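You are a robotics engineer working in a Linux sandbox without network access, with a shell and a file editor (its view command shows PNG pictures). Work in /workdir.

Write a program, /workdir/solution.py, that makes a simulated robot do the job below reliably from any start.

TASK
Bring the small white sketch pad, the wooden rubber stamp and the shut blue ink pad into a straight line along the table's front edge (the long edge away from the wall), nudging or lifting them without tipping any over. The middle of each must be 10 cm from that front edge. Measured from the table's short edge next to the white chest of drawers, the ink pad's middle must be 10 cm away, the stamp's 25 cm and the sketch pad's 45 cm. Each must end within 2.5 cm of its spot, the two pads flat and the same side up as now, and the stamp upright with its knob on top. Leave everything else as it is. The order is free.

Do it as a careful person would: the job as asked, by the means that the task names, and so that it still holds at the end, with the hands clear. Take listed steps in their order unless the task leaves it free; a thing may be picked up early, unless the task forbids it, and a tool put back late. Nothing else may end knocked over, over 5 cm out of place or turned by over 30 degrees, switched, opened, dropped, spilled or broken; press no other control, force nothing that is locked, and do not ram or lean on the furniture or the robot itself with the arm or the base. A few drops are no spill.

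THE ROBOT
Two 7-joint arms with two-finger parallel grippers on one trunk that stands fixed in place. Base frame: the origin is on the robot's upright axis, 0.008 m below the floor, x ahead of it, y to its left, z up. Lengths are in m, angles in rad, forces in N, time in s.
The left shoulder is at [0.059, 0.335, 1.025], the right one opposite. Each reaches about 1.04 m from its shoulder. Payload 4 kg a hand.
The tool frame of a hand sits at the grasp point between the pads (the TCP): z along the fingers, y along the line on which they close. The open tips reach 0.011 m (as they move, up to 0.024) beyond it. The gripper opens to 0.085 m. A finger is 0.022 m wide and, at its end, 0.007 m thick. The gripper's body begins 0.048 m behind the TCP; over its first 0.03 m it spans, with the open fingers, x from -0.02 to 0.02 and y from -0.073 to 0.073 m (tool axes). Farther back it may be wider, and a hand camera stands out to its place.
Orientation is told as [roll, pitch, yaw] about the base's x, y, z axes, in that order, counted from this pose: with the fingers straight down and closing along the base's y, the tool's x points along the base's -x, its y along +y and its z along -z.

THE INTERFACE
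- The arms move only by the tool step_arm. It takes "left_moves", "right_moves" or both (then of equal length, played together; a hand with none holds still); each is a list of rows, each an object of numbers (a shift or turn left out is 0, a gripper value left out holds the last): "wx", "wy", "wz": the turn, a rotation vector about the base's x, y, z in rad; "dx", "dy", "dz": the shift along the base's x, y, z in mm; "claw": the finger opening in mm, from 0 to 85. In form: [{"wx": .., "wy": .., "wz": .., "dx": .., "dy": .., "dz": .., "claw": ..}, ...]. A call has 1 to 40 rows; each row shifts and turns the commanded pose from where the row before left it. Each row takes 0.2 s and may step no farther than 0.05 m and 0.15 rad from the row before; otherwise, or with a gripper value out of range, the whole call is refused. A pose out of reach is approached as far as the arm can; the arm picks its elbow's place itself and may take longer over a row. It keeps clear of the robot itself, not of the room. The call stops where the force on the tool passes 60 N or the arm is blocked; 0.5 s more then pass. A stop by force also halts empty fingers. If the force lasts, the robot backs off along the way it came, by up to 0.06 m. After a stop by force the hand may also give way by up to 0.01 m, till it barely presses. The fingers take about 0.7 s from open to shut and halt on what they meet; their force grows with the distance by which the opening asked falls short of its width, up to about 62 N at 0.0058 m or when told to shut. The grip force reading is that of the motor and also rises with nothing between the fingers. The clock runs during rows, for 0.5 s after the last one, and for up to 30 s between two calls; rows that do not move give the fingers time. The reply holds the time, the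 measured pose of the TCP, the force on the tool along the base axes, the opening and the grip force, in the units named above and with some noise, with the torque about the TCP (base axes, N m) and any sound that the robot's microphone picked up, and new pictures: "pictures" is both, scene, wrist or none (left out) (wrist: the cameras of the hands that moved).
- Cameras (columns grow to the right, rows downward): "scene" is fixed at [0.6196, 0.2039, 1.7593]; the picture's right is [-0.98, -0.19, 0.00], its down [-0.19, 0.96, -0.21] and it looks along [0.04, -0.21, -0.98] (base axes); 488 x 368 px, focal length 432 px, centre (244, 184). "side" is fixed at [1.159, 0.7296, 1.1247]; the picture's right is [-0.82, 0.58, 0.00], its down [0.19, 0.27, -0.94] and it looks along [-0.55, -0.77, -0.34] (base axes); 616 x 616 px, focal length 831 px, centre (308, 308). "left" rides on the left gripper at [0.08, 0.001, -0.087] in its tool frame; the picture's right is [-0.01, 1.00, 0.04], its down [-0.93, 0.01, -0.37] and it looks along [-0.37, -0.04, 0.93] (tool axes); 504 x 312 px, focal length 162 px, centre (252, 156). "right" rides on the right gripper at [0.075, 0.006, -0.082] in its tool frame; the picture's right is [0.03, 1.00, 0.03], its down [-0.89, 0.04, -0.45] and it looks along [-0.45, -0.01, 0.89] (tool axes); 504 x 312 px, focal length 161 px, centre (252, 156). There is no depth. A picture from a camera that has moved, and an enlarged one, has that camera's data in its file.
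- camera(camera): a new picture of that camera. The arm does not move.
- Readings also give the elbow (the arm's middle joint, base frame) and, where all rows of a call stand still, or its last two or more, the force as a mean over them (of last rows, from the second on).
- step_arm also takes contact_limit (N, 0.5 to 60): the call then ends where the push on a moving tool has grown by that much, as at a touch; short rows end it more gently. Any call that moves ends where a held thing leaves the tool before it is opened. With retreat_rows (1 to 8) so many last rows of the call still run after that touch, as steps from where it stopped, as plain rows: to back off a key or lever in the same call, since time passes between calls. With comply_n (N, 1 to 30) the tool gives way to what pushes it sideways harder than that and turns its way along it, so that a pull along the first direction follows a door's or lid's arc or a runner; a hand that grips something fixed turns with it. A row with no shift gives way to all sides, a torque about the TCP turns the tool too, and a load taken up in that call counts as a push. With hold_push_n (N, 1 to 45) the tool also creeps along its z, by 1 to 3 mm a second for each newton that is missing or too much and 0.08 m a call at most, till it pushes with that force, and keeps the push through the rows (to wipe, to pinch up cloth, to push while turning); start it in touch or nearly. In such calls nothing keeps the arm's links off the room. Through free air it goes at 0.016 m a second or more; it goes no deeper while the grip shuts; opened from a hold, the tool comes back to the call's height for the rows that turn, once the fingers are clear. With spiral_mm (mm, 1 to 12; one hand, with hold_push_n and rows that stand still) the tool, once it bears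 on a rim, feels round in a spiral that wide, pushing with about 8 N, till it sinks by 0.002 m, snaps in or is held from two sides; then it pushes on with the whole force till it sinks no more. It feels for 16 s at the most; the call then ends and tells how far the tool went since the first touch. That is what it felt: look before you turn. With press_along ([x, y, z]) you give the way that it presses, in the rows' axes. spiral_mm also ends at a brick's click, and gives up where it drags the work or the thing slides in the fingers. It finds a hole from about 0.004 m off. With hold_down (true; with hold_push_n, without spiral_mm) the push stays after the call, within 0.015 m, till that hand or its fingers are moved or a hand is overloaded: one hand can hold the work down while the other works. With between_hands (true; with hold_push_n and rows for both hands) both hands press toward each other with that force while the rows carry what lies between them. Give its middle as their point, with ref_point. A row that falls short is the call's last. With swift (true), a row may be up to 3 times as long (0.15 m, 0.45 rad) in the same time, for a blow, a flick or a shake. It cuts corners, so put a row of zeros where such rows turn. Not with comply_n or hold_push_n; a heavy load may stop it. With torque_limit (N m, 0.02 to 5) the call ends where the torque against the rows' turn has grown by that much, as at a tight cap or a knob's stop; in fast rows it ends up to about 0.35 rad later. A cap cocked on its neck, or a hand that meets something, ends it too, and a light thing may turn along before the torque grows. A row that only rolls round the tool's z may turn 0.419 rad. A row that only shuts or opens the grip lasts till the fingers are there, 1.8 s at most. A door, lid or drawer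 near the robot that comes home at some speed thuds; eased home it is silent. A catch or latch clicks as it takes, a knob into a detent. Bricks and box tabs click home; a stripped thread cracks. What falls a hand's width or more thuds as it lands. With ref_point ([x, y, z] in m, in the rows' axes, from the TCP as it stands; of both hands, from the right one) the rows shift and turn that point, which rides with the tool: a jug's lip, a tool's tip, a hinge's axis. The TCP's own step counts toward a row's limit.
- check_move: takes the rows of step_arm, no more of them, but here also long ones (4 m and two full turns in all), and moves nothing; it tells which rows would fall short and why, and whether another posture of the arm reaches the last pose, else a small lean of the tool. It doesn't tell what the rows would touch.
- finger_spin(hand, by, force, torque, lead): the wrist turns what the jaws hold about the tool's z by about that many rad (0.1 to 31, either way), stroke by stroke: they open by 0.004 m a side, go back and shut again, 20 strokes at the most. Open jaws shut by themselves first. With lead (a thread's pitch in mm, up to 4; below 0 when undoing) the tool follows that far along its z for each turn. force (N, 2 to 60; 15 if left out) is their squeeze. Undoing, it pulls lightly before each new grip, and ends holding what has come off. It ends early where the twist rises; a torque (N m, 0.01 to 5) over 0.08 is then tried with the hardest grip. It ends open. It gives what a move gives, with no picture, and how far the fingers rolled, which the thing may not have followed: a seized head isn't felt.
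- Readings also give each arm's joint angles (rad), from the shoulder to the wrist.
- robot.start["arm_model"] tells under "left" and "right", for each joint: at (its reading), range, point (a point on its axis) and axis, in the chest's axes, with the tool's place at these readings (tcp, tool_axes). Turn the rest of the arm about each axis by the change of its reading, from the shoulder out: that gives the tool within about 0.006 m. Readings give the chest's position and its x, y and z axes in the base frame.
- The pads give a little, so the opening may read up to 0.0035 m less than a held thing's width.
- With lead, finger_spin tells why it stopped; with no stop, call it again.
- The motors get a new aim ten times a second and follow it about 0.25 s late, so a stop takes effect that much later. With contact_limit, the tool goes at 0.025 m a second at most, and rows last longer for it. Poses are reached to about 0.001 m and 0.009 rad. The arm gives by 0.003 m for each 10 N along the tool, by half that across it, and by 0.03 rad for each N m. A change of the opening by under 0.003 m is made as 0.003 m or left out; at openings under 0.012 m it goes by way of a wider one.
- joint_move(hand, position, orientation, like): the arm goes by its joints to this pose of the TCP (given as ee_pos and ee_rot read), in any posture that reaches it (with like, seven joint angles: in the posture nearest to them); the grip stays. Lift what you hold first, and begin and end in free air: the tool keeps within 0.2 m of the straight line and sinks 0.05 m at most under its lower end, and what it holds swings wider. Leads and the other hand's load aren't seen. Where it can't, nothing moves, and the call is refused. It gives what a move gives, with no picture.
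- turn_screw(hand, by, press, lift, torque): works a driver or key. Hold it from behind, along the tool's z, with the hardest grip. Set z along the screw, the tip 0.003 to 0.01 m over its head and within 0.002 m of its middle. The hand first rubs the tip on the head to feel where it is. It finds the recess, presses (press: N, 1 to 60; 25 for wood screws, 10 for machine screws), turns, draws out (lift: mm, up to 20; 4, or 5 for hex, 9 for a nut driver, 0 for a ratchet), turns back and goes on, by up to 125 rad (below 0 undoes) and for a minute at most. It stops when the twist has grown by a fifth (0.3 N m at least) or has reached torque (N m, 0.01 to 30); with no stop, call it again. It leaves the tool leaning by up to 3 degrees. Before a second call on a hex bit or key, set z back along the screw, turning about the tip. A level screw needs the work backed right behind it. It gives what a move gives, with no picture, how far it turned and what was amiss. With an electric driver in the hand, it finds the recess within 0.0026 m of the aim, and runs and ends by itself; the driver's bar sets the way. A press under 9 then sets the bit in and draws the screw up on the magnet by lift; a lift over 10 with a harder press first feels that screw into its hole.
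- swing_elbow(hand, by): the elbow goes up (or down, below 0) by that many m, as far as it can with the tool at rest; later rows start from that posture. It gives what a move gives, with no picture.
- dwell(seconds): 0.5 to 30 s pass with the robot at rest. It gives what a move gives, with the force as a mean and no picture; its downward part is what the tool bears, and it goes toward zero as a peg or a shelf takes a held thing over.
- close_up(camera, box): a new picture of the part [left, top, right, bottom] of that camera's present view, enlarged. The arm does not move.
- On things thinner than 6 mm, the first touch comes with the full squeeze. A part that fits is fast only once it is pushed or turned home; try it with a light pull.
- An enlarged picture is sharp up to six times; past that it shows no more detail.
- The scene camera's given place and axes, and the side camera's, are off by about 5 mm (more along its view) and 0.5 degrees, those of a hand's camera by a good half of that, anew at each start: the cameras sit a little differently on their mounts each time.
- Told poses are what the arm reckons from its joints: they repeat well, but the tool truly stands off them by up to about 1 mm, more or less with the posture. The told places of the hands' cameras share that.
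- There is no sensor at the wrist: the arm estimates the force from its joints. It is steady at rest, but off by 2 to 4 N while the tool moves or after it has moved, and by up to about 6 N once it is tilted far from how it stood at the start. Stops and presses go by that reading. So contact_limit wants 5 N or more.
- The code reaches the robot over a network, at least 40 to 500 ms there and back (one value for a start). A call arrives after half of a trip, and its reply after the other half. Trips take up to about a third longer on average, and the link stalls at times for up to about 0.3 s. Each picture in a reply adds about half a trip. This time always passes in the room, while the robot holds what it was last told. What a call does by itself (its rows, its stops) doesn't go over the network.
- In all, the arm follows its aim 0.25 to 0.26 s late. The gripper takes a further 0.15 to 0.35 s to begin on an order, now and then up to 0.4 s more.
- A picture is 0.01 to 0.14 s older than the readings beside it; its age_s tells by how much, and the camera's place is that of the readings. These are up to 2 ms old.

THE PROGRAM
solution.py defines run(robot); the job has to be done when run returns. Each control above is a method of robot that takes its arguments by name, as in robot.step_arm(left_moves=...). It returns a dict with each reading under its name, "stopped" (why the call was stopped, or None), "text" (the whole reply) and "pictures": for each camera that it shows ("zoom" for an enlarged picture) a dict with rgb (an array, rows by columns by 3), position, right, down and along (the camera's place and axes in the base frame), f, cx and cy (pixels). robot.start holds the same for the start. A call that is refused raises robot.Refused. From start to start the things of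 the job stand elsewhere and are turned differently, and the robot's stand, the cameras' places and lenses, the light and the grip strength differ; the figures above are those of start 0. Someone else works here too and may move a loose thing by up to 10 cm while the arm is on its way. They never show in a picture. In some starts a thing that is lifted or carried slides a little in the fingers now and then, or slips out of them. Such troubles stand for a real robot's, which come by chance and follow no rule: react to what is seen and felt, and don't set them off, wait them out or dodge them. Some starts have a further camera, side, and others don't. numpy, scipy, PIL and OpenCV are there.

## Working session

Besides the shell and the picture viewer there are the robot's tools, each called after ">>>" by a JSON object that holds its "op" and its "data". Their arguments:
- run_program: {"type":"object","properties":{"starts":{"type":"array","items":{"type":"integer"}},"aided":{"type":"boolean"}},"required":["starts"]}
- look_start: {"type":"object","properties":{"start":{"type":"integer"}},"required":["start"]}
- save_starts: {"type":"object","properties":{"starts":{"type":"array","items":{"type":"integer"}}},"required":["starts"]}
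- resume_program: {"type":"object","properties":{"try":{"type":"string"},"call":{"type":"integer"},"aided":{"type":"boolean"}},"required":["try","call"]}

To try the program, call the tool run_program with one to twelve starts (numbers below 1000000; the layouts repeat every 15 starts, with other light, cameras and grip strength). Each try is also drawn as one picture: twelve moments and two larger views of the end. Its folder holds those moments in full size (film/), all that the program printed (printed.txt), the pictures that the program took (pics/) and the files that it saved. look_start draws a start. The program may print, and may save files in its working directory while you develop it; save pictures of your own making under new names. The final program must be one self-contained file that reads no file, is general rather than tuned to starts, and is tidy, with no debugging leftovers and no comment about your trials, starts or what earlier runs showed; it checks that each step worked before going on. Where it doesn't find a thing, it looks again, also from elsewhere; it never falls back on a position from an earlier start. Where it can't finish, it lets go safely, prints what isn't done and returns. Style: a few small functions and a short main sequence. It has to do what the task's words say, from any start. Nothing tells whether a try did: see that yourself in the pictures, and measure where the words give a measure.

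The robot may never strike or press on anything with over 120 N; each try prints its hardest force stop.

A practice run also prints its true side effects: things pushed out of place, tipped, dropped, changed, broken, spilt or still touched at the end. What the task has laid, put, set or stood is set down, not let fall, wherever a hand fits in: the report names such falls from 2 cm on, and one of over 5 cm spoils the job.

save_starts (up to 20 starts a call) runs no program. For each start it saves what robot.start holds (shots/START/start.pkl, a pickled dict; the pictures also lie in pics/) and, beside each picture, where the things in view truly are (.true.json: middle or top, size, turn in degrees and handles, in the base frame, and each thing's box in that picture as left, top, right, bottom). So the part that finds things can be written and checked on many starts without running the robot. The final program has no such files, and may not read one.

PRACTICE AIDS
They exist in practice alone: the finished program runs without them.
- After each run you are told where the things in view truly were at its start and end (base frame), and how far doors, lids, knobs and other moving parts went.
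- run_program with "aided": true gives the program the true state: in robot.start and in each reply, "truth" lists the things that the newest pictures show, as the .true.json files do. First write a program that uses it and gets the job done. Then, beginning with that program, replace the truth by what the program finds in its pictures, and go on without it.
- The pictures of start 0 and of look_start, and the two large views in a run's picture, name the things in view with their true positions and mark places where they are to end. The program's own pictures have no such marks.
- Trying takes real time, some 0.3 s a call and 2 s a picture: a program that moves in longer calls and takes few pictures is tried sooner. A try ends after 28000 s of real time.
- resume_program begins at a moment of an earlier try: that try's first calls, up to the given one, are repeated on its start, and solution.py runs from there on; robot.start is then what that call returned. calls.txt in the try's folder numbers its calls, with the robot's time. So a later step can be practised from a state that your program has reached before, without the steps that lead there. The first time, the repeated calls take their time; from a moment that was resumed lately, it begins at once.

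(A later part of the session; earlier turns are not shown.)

```bash
cd /workdir && cat dev/main.py
```

```text
"""Line up the ink pad, the rubber stamp and the sketch pad along the table's front edge.

The robot faces the table's corner: the front edge runs off to its left, the short edge by the
chest of drawers to its right. The hand cameras measure edges and things from above. The pads are
slid under the shut fingertips, or nudged on their rim; the stamp is carried by its knob.
"""
from collections import namedtuple

import cv2
import numpy as np
from numpy.linalg import norm
from scipy.ndimage import map_coordinates
from scipy.optimize import least_squares
from scipy.spatial.transform import Rotation

# spot: distances from the short edge and the front edge; size, top: rough measures of the block;
# warmth: range of its colour; knob: height and radius; sure: least score of a good match.
Kind = namedtuple("Kind", "name spot size top warmth knob sure")
SKETCH_PAD = Kind("sketch pad", (0.45, 0.10), (0.149, 0.106), 0.009, (-0.30, 0.18), None, 0.35)
INK_PAD = Kind("ink pad", (0.10, 0.10), (0.113, 0.074), 0.016, (-1.00, -0.10), None, 0.35)
STAMP = Kind("rubber stamp", (0.25, 0.10), (0.062, 0.032), 0.017, (0.08, 0.75), (0.062, 0.0155), 0.16)
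KINDS = (SKETCH_PAD, INK_PAD, STAMP)

# How far a match may stray from its guess in place, yaw (degrees) and size (share), and how much
# a side that does not show is forgiven (0 to 1).
Leeway = namedtuple("Leeway", "radius turn spread mercy")
SEARCH, TRACK = Leeway(0.22, 88, 0.15, 0.1), Leeway(0.04, 16, 0.0, 1.0)

Thing = namedtuple("Thing", "score at yaw size")
Table = namedtuple("Table", "corner axes z")

UP = np.array([0.0, 0.0, 1.0])
TIP_EDGE = np.array([-0.011, 0.0, 0.024])  # lowest edge of the shut, leaning fingers (tool frame)
TIP_MIDDLE = np.array([0.0, 0.0, 0.013])
TIP_RADIUS = 0.011
RUN_UP = 0.014  # gap between fingers and rim before a nudge
CLEAR = 0.10  # fingertips this high pass over everything
TOLERANCE = 0.009
LOOKOUTS = ((0.45, 0.15), (0.22, 0.22), (0.07, 0.07), (0.10, 0.28), (0.33, 0.08), (0.38, 0.28), (0.58, 0.18))


class Stuck(Exception):
    """The job cannot go on."""


def level(angle):
    return np.array([np.cos(angle), np.sin(angle)])


def table_point(table, spot):
    return table.corner + np.array(spot) @ table.axes


def from_edges(table, points):
    """Distance to the nearer of the two edges, below 0 off the table."""
    return ((points - table.corner) @ table.axes.T).min(-1)


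def warmth(rgb):
    return (rgb[..., 0] - rgb[..., 2]) / (rgb[..., 0] + rgb[..., 2] + 10)


# ---------------------------------------------------------------- finding the table

def ray_runs(view, cols, rows):
    """Level run of each pixel's ray for each metre that it sinks."""
    rays = (view["along"] * view["f"] + np.outer(cols + 0.5 - view["cx"], view["right"])
            + np.outer(rows + 0.5 - view["cy"], view["down"]))
    return rays[:, :2] / np.maximum(-rays[:, 2:], 0.1)


def wood_borders(view):
    """Pixels where wood meets something paler, as rows of camera place, ray run and way into the wood."""
    rgb = cv2.GaussianBlur(np.float32(view["rgb"]), (0, 0), 1.0)
    gx, gy = (cv2.Sobel(-rgb[..., 2], cv2.CV_32F, *order) for order in ((1, 0), (0, 1)))
    rows, cols = np.nonzero(cv2.Canny(np.int16(gx), np.int16(gy), 30, 50, L2gradient=True))
    dc, dr = level(np.arctan2(gy[rows, cols], gx[rows, cols]))
    inner, outer = (map_coordinates(warmth(rgb), [rows + k * dr, cols + k * dc], order=1) for k in (3, -3))
    runs = ray_runs(view, cols, rows)
    along = ray_runs(view, cols - dr, rows + dc) - runs
    inward = level(np.arctan2(along[:, 0], -along[:, 1])).T
    borders = np.c_[np.tile(view["position"], (len(runs), 1)), runs, inward]
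    return borders[(inner > outer + 0.12) & (norm(runs, axis=1) < 1.5)]


def find_table(views, low, high):
    """Fit two square edges, at a height between low and high, to the wood's borders in all views."""
    borders = np.vstack([wood_borders(view) for view in views])
    bins = np.arange(-0.5, 1.0, 0.005)

    def axes(yaw):
        return np.array([level(yaw), level(yaw - np.pi / 2)])

    def offsets(yaw, z, facing):
        points = borders[:, :2] + borders[:, 3:5] * (borders[:, 2:3] - z)
        return [points[borders[:, 5:] @ inward > 0.95] @ axis for inward, axis in zip(axes(facing), axes(yaw))]

    def vote(yaw, z):
        a, b = (np.convolve(np.histogram(o, bins)[0], [1, 2, 2, 1], "same") for o in offsets(yaw, z, yaw))
        return a.max() * b.max(), yaw, z, bins[a.argmax()], bins[b.argmax()]

    def misfits(fit):
        return [o - edge for o, edge in zip(offsets(*fit[:2], guess[0]), fit[2:])]

    _, *guess = max(vote(yaw, z) for yaw in np.radians(np.arange(5, 86, 1.5)) for z in np.arange(low, high, 0.009))
    fit = least_squares(lambda x: np.concatenate(misfits(x)), guess, loss="arctan", f_scale=0.008,
                        bounds=([-9, low, -9, -9], [9, high, 9, 9])).x
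    if min(np.sum(abs(misfit) < 0.008) for misfit in misfits(fit)) < 60:
        return None
    return Table(fit[2:] @ axes(fit[0]), axes(fit[0]), fit[1])


# ---------------------------------------------------------------- finding the things

def with_votes(view, kind):
    """Add a fourth layer to the picture: 1 where it has the kind's colour, -1 where not, 0 where it is dark."""
    rgb = np.float32(view["rgb"])
    soft = cv2.blur(rgb, (3, 3))
    lit = soft.max(2) > 0.4 * np.median(soft[..., 0])
    green = soft[..., 1] / (soft[..., 0] + 1)
    not_table = green > np.percentile(green[lit], 20) + 0.09
    coloured = not_table & (warmth(soft) > kind.warmth[0]) & (warmth(soft) < kind.warmth[1])
    return dict(view, rgb=np.dstack([rgb, np.float32(lit * (2 * coloured - 1))]))


def top_view(view, centre, yaw, z, steps):
    """The picture redrawn on a square grid in the level plane at height z; NaN where it shows nothing."""
    lens = np.array([[view["f"], 0, view["cx"] - 0.5], [0, view["f"], view["cy"] - 0.5], [0, 0, 1]])
    a, b, cell = np.r_[level(yaw), 0], np.r_[level(yaw + np.pi / 2), 0], steps[1] - steps[0]
    plane = np.c_[a * cell, b * cell, np.r_[centre, z] + steps[0] * (a + b) - view["position"]]
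    warp = lens @ np.array([view["right"], view["down"], view["along"]]) @ plane
    return cv2.warpPerspective(np.float32(view["rgb"]), warp, (len(steps), len(steps)),
                               flags=cv2.INTER_LINEAR | cv2.WARP_INVERSE_MAP, borderValue=(np.nan,) * 4)


def sharp_edges(image, cell):
    """Sharp edges as two layers: their strength (0 to 1) times cosine and sine of twice their angle."""
    rgb = cv2.GaussianBlur(image[..., :3], (0, 0), 0.001 / cell)
    gx, gy = (cv2.Sobel(rgb, cv2.CV_32F, *order, scale=1 / (8000 * cell)) for order in ((1, 0), (0, 1)))
    xx, yy, xy = (cv2.patchNaNs(cv2.transform(p, np.ones((1, 3)))) for p in (gx * gx, gy * gy, gx * gy))
    energy = xx + yy + 1e-6
    near, around = ((2 * round(radius / cell) + 1,) * 2 for radius in (0.004, 0.008))
    strength = np.maximum(energy - cv2.blur(energy, around), 0) / (cv2.dilate(energy, np.ones(near)) + 6)
    return (xx - yy) / energy * strength, 2 * xy / energy * strength


def evidence(strength, mercy):
    return np.log(np.maximum(strength, 0) + 0.15 * mercy)


def side_evidence(edges, halves, length, mercy):
    """For each half width, the evidence for two sides that far to the left and right of each cell."""
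    side = evidence(cv2.blur(edges, (1, length)), mercy)
    return np.array([np.roll(side, half, 1) + np.roll(side, -half, 1) for half in halves]) / 2


def ring_strength(image, cell, radius):
    count = int(radius / cell) + 3
    y, x = np.mgrid[-count:count + 1, -count:count + 1] * cell
    ring = np.exp(-((np.hypot(x, y) - radius) / 0.0012) ** 2)
    kernels = level(2 * np.arctan2(y, x)) * ring / ring.sum()
    return sum(cv2.filter2D(edges, -1, kernel) for edges, kernel in zip(sharp_edges(image, cell), kernels))


def colour_fit(image, cell, inner, halves, mercy):
    """0 to 1: a block round each cell has the right colour, and that colour stops at both of its ends."""
    image = np.nan_to_num(image)
    votes = image[..., 3]
    share = cv2.blur(np.maximum(votes, 0), inner) / np.maximum(cv2.blur(abs(votes), inner), 0.4)
    bands = cv2.blur(image[..., :3], (2 * round(0.004 / cell) + 1, inner[1]))
    changes = []
    for way in (1, -1):
        inside = np.roll(bands, way * (halves[0] - round(0.006 / cell)), 1)
        outside = np.roll(bands, way * (halves[-1] + round(0.007 / cell)), 1)
        changes.append(abs(inside - outside).sum(2) / (inside.sum(2) + 10))
    return np.minimum(share / 0.7, 1) * np.clip(np.minimum(*changes) / 0.15, mercy, 1)


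def match(view, table, kind, guess, leeway, cell):
    """The best outline at the guess's yaw, on a grid with cells of that size."""
    radius, _, spread, mercy = leeway
    count = int((radius + 0.6 * guess.size[0] + 0.012) / cell)
    steps = np.arange(-count, count + 1) * cell
    image = top_view(view, guess.at, guess.yaw, table.z + kind.top, steps)
    edges = sharp_edges(image, cell)[0]
    inner = [2 * int(0.42 * s / cell) + 1 for s in guess.size]
    halves = [np.arange(round(h * (1 - spread)), round(h * (1 + spread)) + 1) for h in guess.size / 2 / cell]
    sides = (side_evidence(edges, halves[0], inner[1], mercy),
             side_evidence(-edges.T, halves[1], inner[0], mercy).swapaxes(1, 2))
    parts = [side.max(0) for side in sides]
    if kind.knob:
        knob_level = top_view(view, guess.at, guess.yaw, table.z + kind.knob[0], steps)
        parts.append(evidence(ring_strength(knob_level, cell, kind.knob[1]), mercy))
    shifts = np.dstack(np.meshgrid(steps, steps)) @ np.array([level(guess.yaw), level(guess.yaw + np.pi / 2)])
    allowed = (norm(shifts, axis=2) <= radius) & (from_edges(table, guess.at + shifts) > 0)
    scores = np.exp(np.mean(parts, 0)) * colour_fit(image, cell, inner, halves[0], mercy) * allowed
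    row, col = np.unravel_index(scores.argmax(), scores.shape)
    size = np.array([2 * cell * half[side[:, row, col].argmax()] for half, side in zip(halves, sides)])
    return Thing(scores[row, col], guess.at + shifts[row, col], guess.yaw, size)


def best(things):
    return max(things, key=lambda thing: thing.score)


def locate(view, table, kind, guess, leeway):
    """Match a thing's outline, first coarsely and then finely."""
    view, fine = with_votes(view, kind), leeway._replace(radius=0.005)
    rough = best(match(view, table, kind, guess._replace(yaw=guess.yaw + by), leeway, 0.002)
                 for by in np.radians(np.arange(-leeway.turn, leeway.turn + 1, 4)))
    return best(match(view, table, kind, guess._replace(at=rough.at, yaw=rough.yaw + by), fine, 0.0008)
                for by in np.radians(np.arange(-3, 4)))


def search(view, table, kind):
    """The best match of any yaw and plausible size on the part of the table below the camera."""
    return locate(view, table, kind, Thing(0, view["position"][:2], 0, np.array(kind.size)), SEARCH)


def track(view, table, kind, thing):
    """Find a measured thing again close by, partly hidden as it may be; None if it is gone."""
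    seen = locate(view, table, kind, thing, TRACK)
    return seen if seen.score > 0.25 else None


def is_bare(view, table, point):
    """Whether the fingers would meet only table at this point."""
    steps = np.arange(-0.03, 0.03, 0.001)
    strength = np.hypot(*sharp_edges(top_view(view, point, 0, table.z, steps) / 3, 0.001))
    return strength[np.hypot(*np.meshgrid(steps, steps)) < TIP_RADIUS + 0.004].max() < 0.3


# ---------------------------------------------------------------- free ways

def outline(thing, at, margin=0.006):
    corners = np.array([[1, 1], [-1, 1], [-1, -1], [1, -1]]) * (thing.size / 2 + margin)
    return at + corners @ np.array([level(thing.yaw), level(thing.yaw + np.pi / 2)])


def overlap(thing, places, others):
    """Square millimetres of the others that the thing sweeps over between these places."""
    swept = cv2.convexHull(np.float32(1000 * np.vstack([outline(thing, at) for at in places])))
    return sum(cv2.intersectConvexConvex(swept, np.float32(1000 * outline(o, o.at)))[0] for o in others)


def is_free(thing, start, end, others):
    return overlap(thing, [start, end], others) < overlap(thing, [start], others) + 20


def nudge_start(thing, way):
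    """Where the fingers go down to nudge a pad this way, or None if they would glance off its rim."""
    way = way / norm(way)
    square = abs(np.array([level(thing.yaw), level(thing.yaw + np.pi / 2)]) @ way)
    if square.max() < np.cos(np.radians(25)):
        return None
    return thing.at - way * (thing.size[square.argmax()] / 2 + TIP_RADIUS + RUN_UP) / square.max()


# ---------------------------------------------------------------- the arms

class Arm:
    """One arm, worked with the fingers leaning away from the shoulder and the camera on top."""

    def __init__(self, robot, side):
        self.robot, self.side, self.reply = robot, side, robot.start
        model = robot.start["arm_model"][side]
        shoulder, elbow, wrist = np.array(model["point"])[[1, 3, 5]]
        self.shoulder = shoulder + robot.start["chest position"]
        self.span = norm(elbow - shoulder) + norm(wrist - elbow) - 0.015
        self.wrist = np.array([0, 0, -norm(model["tcp"] - wrist)])
        self.camera = self.axes.T @ (self.view["position"] - self.point())
        self.half_turn = -np.sign(model["at"][6] * model["axis"][6][2]) * np.pi * UP
        self.rest = self.shoulder + [0.38, 0, 0.03]

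    @property
    def axes(self):
        return Rotation.from_euler("xyz", self.reply[self.side + "_ee_rot"]).as_matrix() @ np.diag([-1, 1, -1])

    @property
    def view(self):
        return self.reply["pictures"][self.side]

    @property
    def opening(self):
        return self.reply[self.side + "_gripper_width"]

    def point(self, part=(0, 0, 0)):
        return self.reply[self.side + "_ee_pos"] + self.axes @ part

    def step(self, shift=(0, 0, 0), turn=(0, 0, 0), speed=0.2, claw=None, look=False, **options):
        """One straight move; True if nothing stopped it."""
        count = int(np.clip(np.ceil(max(norm(shift) / (0.2 * speed), norm(turn) / 0.14)), 1, 38))
        row = dict(zip(("dx", "dy", "dz", "wx", "wy", "wz"), (np.r_[1000 * np.array(shift), turn] / count).tolist()))
        if claw is not None:
            row["claw"] = claw
        options[self.side + "_moves"] = [row] * count + [{"dx": 0}] * (2 if look else 0)
        self.reply = self.robot.step_arm(pictures="wrist" if look else "none", **options)
        return not self.reply["stopped"]

    def pose(self, point, part):
        """TCP and axes that bring a part of the hand to a point with the least lean, and how far it falls short."""
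        away = point - self.shoulder
        heading = np.arctan2(away[1], away[0])
        for lean in np.linspace(0.3, 1.0, 36):
            axes = Rotation.from_euler("xyz", [np.pi, -lean, heading]).as_matrix()
            wrist = away + axes @ (self.wrist - part)
            short = max(norm(wrist[:2]) - np.sqrt(self.span ** 2 - wrist[2] ** 2), 0)
            if not short:
                break
        return point - axes @ part - short * np.r_[level(heading), 0], axes, short

    def go(self, point, part=(0, 0, 0), **options):
        """Move through free air; True if the hand got there."""
        tcp, axes, _ = self.pose(point, part)
        turn = Rotation.from_matrix(axes @ self.axes.T).as_rotvec()
        return self.step(tcp - self.point(), turn, **options) and norm(tcp - self.point()) < 0.006

    def go_above(self, point, part, tips, claw):
        """Stand with the fingertips at height tips, so that going straight down brings the part to the point."""
        tcp, axes, _ = self.pose(point, part)
        tcp[2] = tips - (axes @ TIP_EDGE)[2]
        turn = Rotation.from_matrix(axes @ self.axes.T).as_rotvec()
        return self.step(tcp - self.point(), turn, claw=claw, look=True) and norm(tcp - self.point()) < 0.006

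    def lower(self, z, part=TIP_EDGE):
        """Go straight down till the part is at height z, slowly at the end; False if it touches something first."""
        for above, speed, limit in ((0.02, 0.025, 8), (0, 0.01, 5)):
            drop = self.point(part)[2] - z - above
            if drop > 0 and not self.step(-drop * UP, speed=speed, contact_limit=limit):
                return False
        return True

    def rise(self, tips):
        if self.point(TIP_EDGE)[2] < tips - 0.005:
            self.step((tips - self.point(TIP_EDGE)[2]) * UP, speed=0.1)

    def park(self):
        if norm(self.point() - self.rest) > 0.03:
            self.go(self.rest)


# ---------------------------------------------------------------- the job

class Job:
    def __init__(self, robot):
        self.robot = robot
        self.arms = [Arm(robot, side) for side in ("left", "right")]
        self.table = None
        self.things, self.views = {}, {}
        self.stubborn = set()  # things that a move has left where they were
        self.taken = []  # points where the fingers could not get down

    def goal(self, kind):
        return table_point(self.table, kind.spot)

    def misplaced(self):
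        return [k for k in KINDS if k not in self.things or norm(self.things[k].at - self.goal(k)) > TOLERANCE]

    def nearest_arm(self, *points):
        return min(self.arms, key=lambda arm: max(norm(point - arm.shoulder[:2]) for point in points))

    def take_arm(self, *points):
        """The arm that reaches these points best, with the other one out of its way."""
        arm = self.nearest_arm(*points)
        self.arms[1 - self.arms.index(arm)].park()
        return arm

    def look(self, arm, point, height):
        arm.go(np.r_[point, self.table.z + height], arm.camera, claw=85, look=True)
        return arm.view

    def survey(self):
        """Find the table's corner, edges and height, and roughly where the things are."""
        views = [self.robot.start["pictures"][name] for name in ("scene", "left", "right")]
        for arm in self.arms:
            if not arm.step(arm.rest - arm.point(), arm.half_turn, look=True):
                raise Stuck(f"the {arm.side} hand could not turn its camera outward")
        self.table = find_table(views, 0.62, 0.90) or find_table(
            [arm.view for arm in self.arms] + [self.robot.camera(camera="scene")["pictures"]["scene"]], 0.62, 0.90)
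        views, table = [], None
        for spot in LOOKOUTS if self.table else ():
            point = table_point(self.table, spot)
            views.append(self.look(self.take_arm(point), point, 0.33))
            if len(views) >= 3 and (table := find_table(views, self.table.z - 0.05, self.table.z + 0.05)):
                break
        if not table:
            raise Stuck("the table's edges were not found")
        self.table = table
        self.things = {kind: best(search(view, table, kind) for view in views) for kind in KINDS}
        z = self.feel_table()
        self.table = find_table(views, z, z + 1e-4) or table._replace(z=z)

    def feel_table(self):
        """The table's height, by a light touch well away from the things."""
        points = [table_point(self.table, (along, 0.05)) for along in np.arange(0.06, 0.45, 0.06)]
        for point in sorted(points, key=lambda p: -min(norm(p - thing.at) for thing in self.things.values())):
            arm, z = self.take_arm(point), self.table.z
            touched = arm.go_above(np.r_[point, z], TIP_EDGE, z + CLEAR, 0) and not arm.lower(z - 0.018)
            felt = arm.point(TIP_EDGE)[2]
            arm.rise(z + CLEAR)
            if touched and felt < z + 0.015:
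                return felt
        raise Stuck("the table top was not felt where it was seen")

    def inspect(self, kind):
        """Measure a thing from straight above; if it is not where it was, look for it from elsewhere."""
        for point in [self.things[kind].at] + [table_point(self.table, spot) for spot in LOOKOUTS]:
            for _ in range(3):
                view = self.look(self.take_arm(point, self.goal(kind)), point, 0.27)
                seen = search(view, self.table, kind)
                below = norm(seen.at - point) < 0.03
                if below and seen.score > kind.sure:
                    self.things[kind], self.views[kind] = seen, view
                    return
                if below or seen.score < 0.7 * kind.sure:
                    break
                point = seen.at
        del self.things[kind]
        raise Stuck(f"the {kind.name} was not found the right way up")

    def nudge_cost(self, kind, way):
        """What speaks against nudging a pad this way; infinite if it cannot be done."""
        thing = self.things[kind]
        start = nudge_start(thing, way)
        if start is None or norm(way) > 0.07 or any(norm(start - point) < 0.015 for point in self.taken):
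            return np.inf
        out_of_reach = self.nearest_arm(thing.at, self.goal(kind)).pose(np.r_[start, self.table.z + 0.016], TIP_MIDDLE)[2]
        crowded = any(norm(point - self.things[STAMP].at) < 0.08 for point in (start, start + way))
        return np.inf if out_of_reach or crowded else 0.05 * (not is_bare(self.views[kind], self.table, start))

    def plan(self, kind, move):
        """The free straight shift that helps a thing most toward its spot, or None."""
        thing, goal = self.things[kind], self.goal(kind)
        others = [t for k, t in self.things.items() if k != kind]
        their_spots = [t._replace(at=self.goal(k)) for k, t in self.things.items() if k != kind]

        def left_to_do(at):
            hindrances = (not is_free(thing, at, goal, others)) + (overlap(thing, [at], their_spots) > 0)
            return norm(goal - at) + 0.2 * hindrances

        def cost(way):
            end = thing.at + way
            if from_edges(self.table, end) < 0.04 or not is_free(thing, thing.at, end, others):
                return np.inf
            return left_to_do(end) + 0.1 * norm(way) + (self.nudge_cost(kind, way) if move == self.nudge else 0)

        ways = [goal - thing.at] + [length * level(thing.yaw + angle) for angle in np.radians(np.arange(0, 360, 11.25))
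                                    for length in (0.008, 0.016, 0.03, 0.045, 0.06, 0.10, 0.15)]
        helpful = [way for way in ways if left_to_do(thing.at + way) < left_to_do(thing.at) - 0.002]
        return min((way for way in helpful if cost(way) < np.inf), key=cost, default=None)

    def still_there(self, arm, kind):
        seen = track(arm.view, self.table, kind, self.things[kind])
        return seen if seen and norm(seen.at - self.things[kind].at) < 0.012 else None

    def slide(self, arm, kind, way):
        """Press lightly on a pad's middle and draw it along, watching that it follows."""
        thing, top = self.things[kind], self.table.z + kind.top
        if not (arm.go_above(np.r_[thing.at, top], TIP_EDGE, self.table.z + CLEAR, 0) and self.still_there(arm, kind)):
            return
        if arm.lower(top - 0.012) or abs(arm.point(TIP_EDGE)[2] - top) > 0.005:
            return
        if not (arm.step(-0.005 * UP, speed=0.015, look=True) and (seen := self.still_there(arm, kind))):
            return
        first, pressed_at, stroke = seen, arm.point()[:2], 0.22 * thing.size[1]
        for _ in range(int(norm(way) / stroke) + 4):
            rest = first.at + way - seen.at
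            if norm(rest) < 0.003:
                return
            moved = arm.step(np.r_[rest * min(1, stroke / norm(rest)), 0], speed=0.04, look=True)
            if not moved or not (seen := track(arm.view, self.table, kind, seen)):
                return
            self.things[kind] = seen
            if norm(arm.point()[:2] - pressed_at - (seen.at - first.at)) > stroke / 2:
                return

    def nudge(self, arm, kind, way):
        """Push a pad on its rim, in line with its middle."""
        thing, z = self.things[kind], self.table.z
        start, ahead = nudge_start(thing, way), np.r_[way, 0] / norm(way)
        if not (arm.go_above(np.r_[start, z + 0.016], TIP_MIDDLE, z + CLEAR, 0) and arm.lower(z + 0.002)):
            self.taken.append(start)
            return
        if arm.step(ahead * (RUN_UP + norm(way)), speed=0.025, contact_limit=12):
            self.things[kind] = thing._replace(at=thing.at + way)
        arm.step(-0.008 * ahead, speed=0.04)

    def carry(self, arm, kind, way):
        """Lift the stamp just off the table by its knob, carry it and set it down."""
        def in_place():
            return kind in self.stubborn or self.still_there(arm, kind)

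        thing, (height, radius) = self.things[kind], kind.knob
        knob, tcp = np.r_[thing.at, self.table.z + height], np.zeros(3)
        if not (arm.go_above(knob, tcp, self.table.z + CLEAR, 85) and in_place()):
            return
        if not (arm.lower(knob[2], tcp) and arm.step(look=True) and in_place()):
            return
        arm.step(claw=2000 * radius + 10)
        arm.step(claw=2000 * radius - 10)
        for shift in (0.015 * UP, np.r_[way, 0]):
            if abs(arm.opening - 2 * radius) > 0.006 or not arm.step(shift, speed=0.05):
                break
        self.things[kind] = thing._replace(at=arm.point()[:2])

    def let_go(self, arm):
        """Set down the stamp if the hand holds it, and lift the hand clear."""
        height, radius = STAMP.knob
        if abs(arm.opening - 2 * radius) < 0.007:
            arm.lower(self.table.z + height - 0.002, np.zeros(3))
        if 0.01 < arm.opening < 0.07:
            arm.step(claw=1000 * arm.opening + 6)
            arm.step(claw=85)
        arm.rise(self.table.z + CLEAR)

    def attempt(self, move, kind, way):
        """Make a move, lift the hand and see from above what came of it."""
        before = self.things[kind].at
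        arm = self.take_arm(before, self.goal(kind))
        self.views.clear()
        move(arm, kind, way)
        self.let_go(arm)
        self.inspect(kind)
        if norm(self.things[kind].at - before) < min(norm(way) / 2, 0.025):
            self.stubborn.add(kind)

    def advance(self):
        """Make one move with a misplaced thing, those with a free straight way first."""
        def blocked(kind):
            others = [t for k, t in self.things.items() if k != kind]
            return not is_free(self.things[kind], self.things[kind].at, self.goal(kind), others)

        for kind in sorted(self.misplaced(), key=blocked):
            if kind not in self.views:
                return self.inspect(kind)
            move = self.carry if kind.knob else self.nudge if kind in self.stubborn else self.slide
            if (way := self.plan(kind, move)) is not None:
                return self.attempt(move, kind, way)
        if not self.stubborn:
            raise Stuck("no free way is left")
        self.stubborn.clear()

    def is_done(self):
        """Whether every thing has been seen on its spot since the last move."""
        for kind in reversed(KINDS):
            if not self.misplaced() and kind not in self.views:
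                self.inspect(kind)
        return not self.misplaced()

    def withdraw(self):
        for arm in self.arms:
            if self.table:
                self.let_go(arm)
            arm.park()


def run(robot):
    job = Job(robot)
    try:
        job.survey()
        for _ in range(40):
            if job.is_done():
                break
            job.advance()
    except (Stuck, robot.Refused) as reason:
        print("Stopped:", reason)
    job.withdraw()
    for kind in job.misplaced():
        print(f"Not done: the {kind.name} is not known to be on its spot.")
```

```bash
cd /workdir && cat dev/hook.py dev/build.sh dev/ed.py; ls runs
```

```text
# ---- development logging
import builtins as _b, pickle as _pk
_OUT=[]
def _log(*a): _OUT.append(' '.join(map(str,a)))
def _f(t): return 'None' if t is None else f"sc {t.score:.2f} at {np.round(t.at,3)} yaw {np.degrees(t.yaw):.0f} size {np.round(t.size*1000)}"
_step=Arm.step
def _s(self,shift=(0,0,0),*a,**k):
    r=_step(self,shift,*a,**k);p=self.reply;h=self.side
    _log(f"   t={p['time']:.1f}",h[0],np.round(np.array(shift)*1000).astype(int),'tip',np.round(self.point(TIP_EDGE),4),f"lean {np.arccos(-self.axes[2,2]):.2f}",'F',p[h+'_force'],'w',self.opening,(p['stopped'] or '')[:90], *[l for l in p['text'].split('\n') if 'sound' in l or 'heard' in l])
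    return r
Arm.step=_s
def _wrap(fn):
    def w(view,table,kind,*a):
        r=fn(view,table,kind,*a);_log('  ',fn.__name__,kind.name,_f(r));return r
    return w
search=_wrap(search);track=_wrap(track)
_MOVES=[]
def _wm(n):
    fn=getattr(Job,n)
    def w(self,arm,kind,way):
        _log(n.upper(),kind.name,np.round(way,3));_MOVES.append(n[:2]+':'+kind.name[:3]);return fn(self,arm,kind,way)
    setattr(Job,n,w)
for _n in('slide','nudge','carry'):_wm(_n)
_init=Job.__init__;_J=[]
def _i(self,robot):
    _init(self,robot);_J.append(self)
    if FORCE_NUDGE: self.stubborn|={SKETCH_PAD,INK_PAD}
Job.__init__=_i
_run=run
def run(robot):
    try:_run(robot)
    finally:
        j=_J[-1]
        _log('TABLE',j.table,[np.round(j.goal(k),3) for k in KINDS])
        import itertools;print(' '.join(f'{k}x{len(list(g))}' for k,g in itertools.groupby(_MOVES)))
        open('out.txt','w').write('\n'.join(_OUT))
cd /workdir; (cat dev/main.py; echo "FORCE_NUDGE=${1:-0}"; cat dev/hook.py) > solution.py
s=open('/workdir/dev/main.py').read()
def rep(a,b):
    global s
    assert s.count(a)==1,(a,s.count(a)); s=s.replace(a,b)
def between(a,b,t):
    global s
    i=s.index(a);j=s.index(b,i) if b else len(s);s=s[:i]+t+s[j:]
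def save(): open('/workdir/dev/main.py','w').write(s)
002_start0
003_start1
003_start14
003_start2
003_start3
004_start10
004_start11
004_start4
004_start5
004_start6
004_start7
004_start8
004_start9
005_start4
006_start0
006_start12
006_start4
007_start15
007_start20
007_start21
007_start25
007_start28
007_start29
008_start15
008_start21
008_start25
008_start28
008_start29
```

```bash
cd /workdir && grep -E "NUDGE|SLIDE|CARRY|search|TABLE" runs/008_start15/out.txt | head -70; echo; grep -E "NUDGE|SLIDE|CARRY|search|TABLE" runs/008_start29/out.txt | head -70
```

```text
   search sketch pad sc 0.74 at [0.937 0.2  ] yaw -18 size [150. 107.]
   search sketch pad sc 0.14 at [ 0.682 -0.203] yaw -13 size [128. 109.]
   search sketch pad sc 0.09 at [ 0.651 -0.275] yaw 47 size [136. 117.]
   search ink pad sc 0.36 at [0.973 0.186] yaw 73 size [106.  67.]
   search ink pad sc 0.30 at [ 0.659 -0.19 ] yaw 77 size [96. 74.]
   search ink pad sc 0.72 at [ 0.655 -0.201] yaw 77 size [122.  75.]
   search rubber stamp sc 0.17 at [ 0.79  -0.071] yaw 20 size [64. 32.]
   search rubber stamp sc 0.32 at [ 0.788 -0.071] yaw 17 size [64. 30.]
   search rubber stamp sc 0.05 at [ 0.431 -0.101] yaw -76 size [54. 27.]
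   search sketch pad sc 0.72 at [0.937 0.201] yaw -18 size [154. 109.]
NUDGE sketch pad [-0.039 -0.046]
   search sketch pad sc 0.76 at [0.914 0.157] yaw -19 size [154. 109.]
NUDGE sketch pad [-0.06  -0.004]
   search sketch pad sc 0.73 at [0.869 0.138] yaw -7 size [154. 109.]
NUDGE sketch pad [-0.061  0.022]
   search sketch pad sc 0.74 at [0.819 0.164] yaw -13 size [154. 109.]
NUDGE sketch pad [-0.008 -0.001]
   search sketch pad sc 0.76 at [0.818 0.164] yaw -13 size [154. 109.]
NUDGE sketch pad [-0.008 -0.001]
   search sketch pad sc 0.72 at [0.818 0.164] yaw -13 size [154. 109.]
NUDGE sketch pad [-0.008 -0.001]
   search sketch pad sc 0.72 at [0.818 0.164] yaw -12 size [152. 109.]
NUDGE sketch pad [-0.008 -0.001]
   search sketch pad sc 0.74 at [0.817 0.164] yaw -12 size [154. 109.]
NUDGE sketch pad [-0.008 -0.001]
   search sketch pad sc 0.75 at [0.817 0.164] yaw -12 size [154. 109.]
NUDGE sketch pad [-0.008 -0.001]
   search sketch pad sc 0.75 at [0.816 0.164] yaw -12 size [154. 109.]
   search ink pad sc 0.68 at [ 0.657 -0.202] yaw 77 size [122.  75.]
NUDGE ink pad [-0.049  0.035]
   search ink pad sc 0.66 at [ 0.606 -0.176] yaw 75 size [122.  75.]
NUDGE ink pad [-0.048  0.037]
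   search ink pad sc 0.61 at [ 0.555 -0.152] yaw 74 size [122.  75.]
NUDGE ink pad [0.015 0.055]
   search ink pad sc 0.70 at [ 0.57  -0.091] yaw 74 size [122.  75.]
   search rubber stamp sc 0.32 at [ 0.79 -0.07] yaw 18 size [64. 30.]
CARRY rubber stamp [-0.118  0.084]
   search rubber stamp sc 0.34 at [0.672 0.013] yaw 18 size [62. 30.]
   search ink pad sc 0.68 at [ 0.571 -0.091] yaw 74 size [122.  75.]
   search sketch pad sc 0.76 at [0.816 0.164] yaw -12 size [154. 109.]
TABLE Table(corner=array([ 0.42877056, -0.10237189]), axes=array([[ 0.67863436,  0.73447628],

   search sketch pad sc 0.75 at [0.951 0.147] yaw -25 size [149. 107.]
   search sketch pad sc 0.11 at [ 0.606 -0.225] yaw 39 size [141. 104.]
   search sketch pad sc 0.06 at [ 0.502 -0.203] yaw 33 size [131. 110.]
   search ink pad sc 0.00 at [0.912 0.162] yaw 66 size [104.  67.]
   search ink pad sc 0.51 at [ 0.625 -0.191] yaw 70 size [115.  70.]
   search ink pad sc 0.72 at [ 0.628 -0.191] yaw 70 size [117.  72.]
   search rubber stamp sc 0.24 at [ 0.833 -0.029] yaw 9 size [61. 34.]
   search rubber stamp sc 0.14 at [ 0.556 -0.243] yaw -50 size [66. 30.]
   search rubber stamp sc 0.06 at [ 0.455 -0.159] yaw -9 size [67. 35.]
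   search sketch pad sc 0.76 at [0.951 0.145] yaw -25 size [146. 104.]
NUDGE sketch pad [-0.044 -0.041]
   search sketch pad sc 0.76 at [0.919 0.105] yaw -26 size [146. 104.]
NUDGE sketch pad [-0.045 -0.04 ]
   search sketch pad sc 0.76 at [0.89  0.063] yaw -27 size [146. 104.]
NUDGE sketch pad [-0.047  0.037]
   search sketch pad sc 0.75 at [0.848 0.101] yaw -32 size [146. 104.]
NUDGE sketch pad [-0.036  0.019]
   search sketch pad sc 0.79 at [0.815 0.118] yaw -31 size [146. 104.]
   search ink pad sc 0.69 at [ 0.626 -0.191] yaw 70 size [114.  69.]
NUDGE ink pad [-0.044  0.041]
   search ink pad sc 0.69 at [ 0.582 -0.165] yaw 70 size [114.  69.]
NUDGE ink pad [-0.044  0.041]
   search ink pad sc 0.67 at [ 0.538 -0.141] yaw 72 size [114.  69.]
NUDGE ink pad [-0.012  0.01 ]
   search ink pad sc 0.68 at [ 0.529 -0.136] yaw 72 size [114.  69.]
NUDGE ink pad [0.016 0.001]
   search ink pad sc 0.70 at [ 0.552 -0.138] yaw 74 size [114.  70.]
NUDGE ink pad [-0.023  0.019]
   search ink pad sc 0.69 at [ 0.531 -0.128] yaw 74 size [114.  70.]
NUDGE ink pad [0.008 0.001]
   search ink pad sc 0.70 at [ 0.546 -0.129] yaw 76 size [114.  70.]
NUDGE ink pad [-0.013  0.01 ]
   search ink pad sc 0.69 at [ 0.538 -0.126] yaw 76 size [114.  70.]
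NUDGE ink pad [0.005 0.023]
   search ink pad sc 0.72 at [ 0.543 -0.098] yaw 78 size [114.  70.]
   search rubber stamp sc 0.38 at [ 0.837 -0.03 ] yaw 10 size [61. 30.]
CARRY rubber stamp [-0.179  0.022]
   search rubber stamp sc 0.35 at [ 0.658 -0.006] yaw 9 size [61. 29.]
   search ink pad sc 0.71 at [ 0.543 -0.099] yaw 78 size [114.  70.]
   search sketch pad sc 0.76 at [0.815 0.119] yaw -31 size [146. 104.]
TABLE Table(corner=array([ 0.40192724, -0.09077287]), axes=array([[ 0.76843358,  0.63992955],
```

View /workdir/runs/008_start28/film.png

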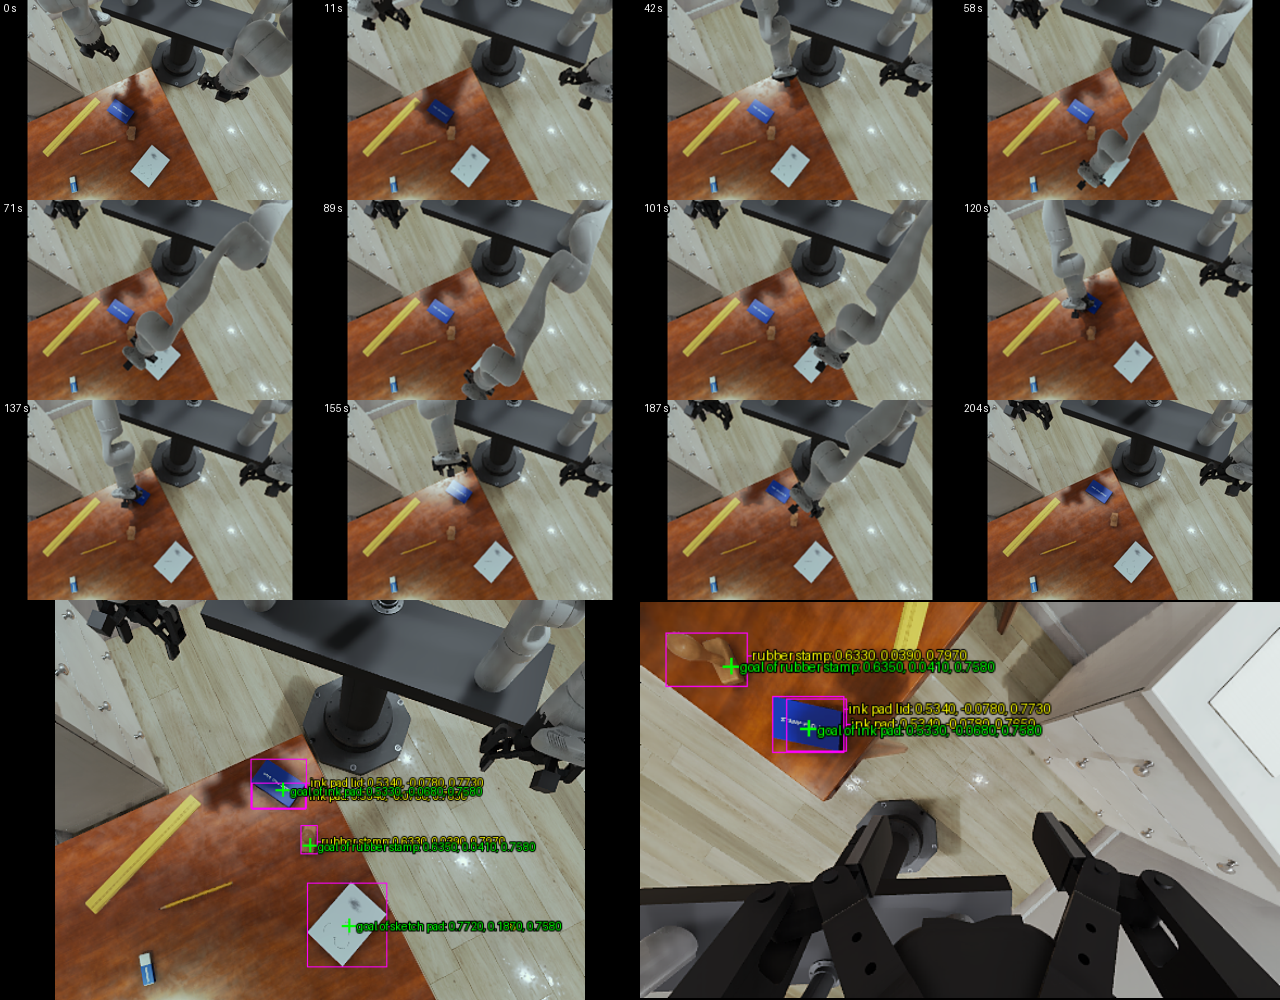

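```bash
cd /workdir && sh dev/build.sh 0 && tail -3 solution.py && grep -n "^FORCE" solution.py; cat dev/data.py
```

```text
        _log('TABLE',j.table,[np.round(j.goal(k),3) for k in KINDS])
        import itertools;print(' '.join(f'{k}x{len(list(g))}' for k,g in itertools.groupby(_MOVES)))
        open('out.txt','w').write('\n'.join(_OUT))
570:FORCE_NUDGE=0
import pickle,glob,json,numpy as np
def runs(pat='runs/00[34]_*'):
    for d in sorted(glob.glob(pat)): yield d,int(d.split('start')[1]),pickle.load(open(d+'/log.pkl','rb'))
import os
if os.path.exists('dev/strips.json'): STRIP={int(k):v for k,v in json.load(open('dev/strips.json')).items()}
else: STRIP={}
if len(STRIP)<15:
    for f in glob.glob('shots/*/pics/*.true.json'):
        for t in json.load(open(f))['things']:
            if t['name']=='table front strip': STRIP[int(f.split('/')[1])%15]=t
    json.dump(STRIP,open('dev/strips.json','w'))
def frame(s):
    t=STRIP[s%15]; a=np.radians(t['yaw']+180); u=np.array([np.cos(a),np.sin(a)]); v=np.array([u[1],-u[0]])
    return np.array(t['top'][:2])-u*t['size'][0]/2*(1+0.0355)-v*t['size'][1]/2,a,t['top'][2],np.array([u,v])
def shot(s):
    T={}
    for f in glob.glob(f'shots/{s}/pics/*.true.json'):
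        for t in json.load(open(f))['things']: T[t['name']]=t
    return pickle.load(open(f'shots/{s}/start.pkl','rb')),T
GOAL={0:[(0.571,-0.099),(0.675,0.013),(0.813,0.162)],1:[(0.513,-0.068),(0.615,0.042),(0.751,0.188)],2:[(0.496,-0.071),(0.607,0.032),(0.756,0.171)],
3:[(0.552,-0.115),(0.663,-0.011),(0.812,0.128)],4:[(0.481,-0.055),(0.582,0.055),(0.718,0.202)],5:[(0.494,-0.048),(0.597,0.064),(0.735,0.213)],
6:[(0.530,0.0),(0.624,0.120),(0.751,0.280)],7:[(0.558,-0.086),(0.655,0.029),(0.783,0.182)],8:[(0.507,-0.123),(0.622,-0.027),(0.776,0.101)],
9:[(0.545,-0.048),(0.638,0.071),(0.761,0.228)],10:[(0.481,-0.061),(0.581,0.047),(0.715,0.191)],11:[(0.529,-0.096),(0.635,0.013),(0.777,0.159)],
12:[(0.549,-0.112),(0.654,-0.004),(0.794,0.140)],14:[(0.532,-0.104),(0.645,-0.009),(0.797,0.117)]}
_frame=frame
def frame(s):
    if s%15 not in GOAL: return _frame(s)
    g=np.array(GOAL[s%15]);d=g[2]-g[0];k=np.linalg.norm(d)/0.35;u=d/np.linalg.norm(d);v=np.array([u[1],-u[0]])
    return g[0]-0.1*k*(u+v),np.arctan2(u[1],u[0]),STRIP[s%15]['top'][2],np.array([u,v])
```

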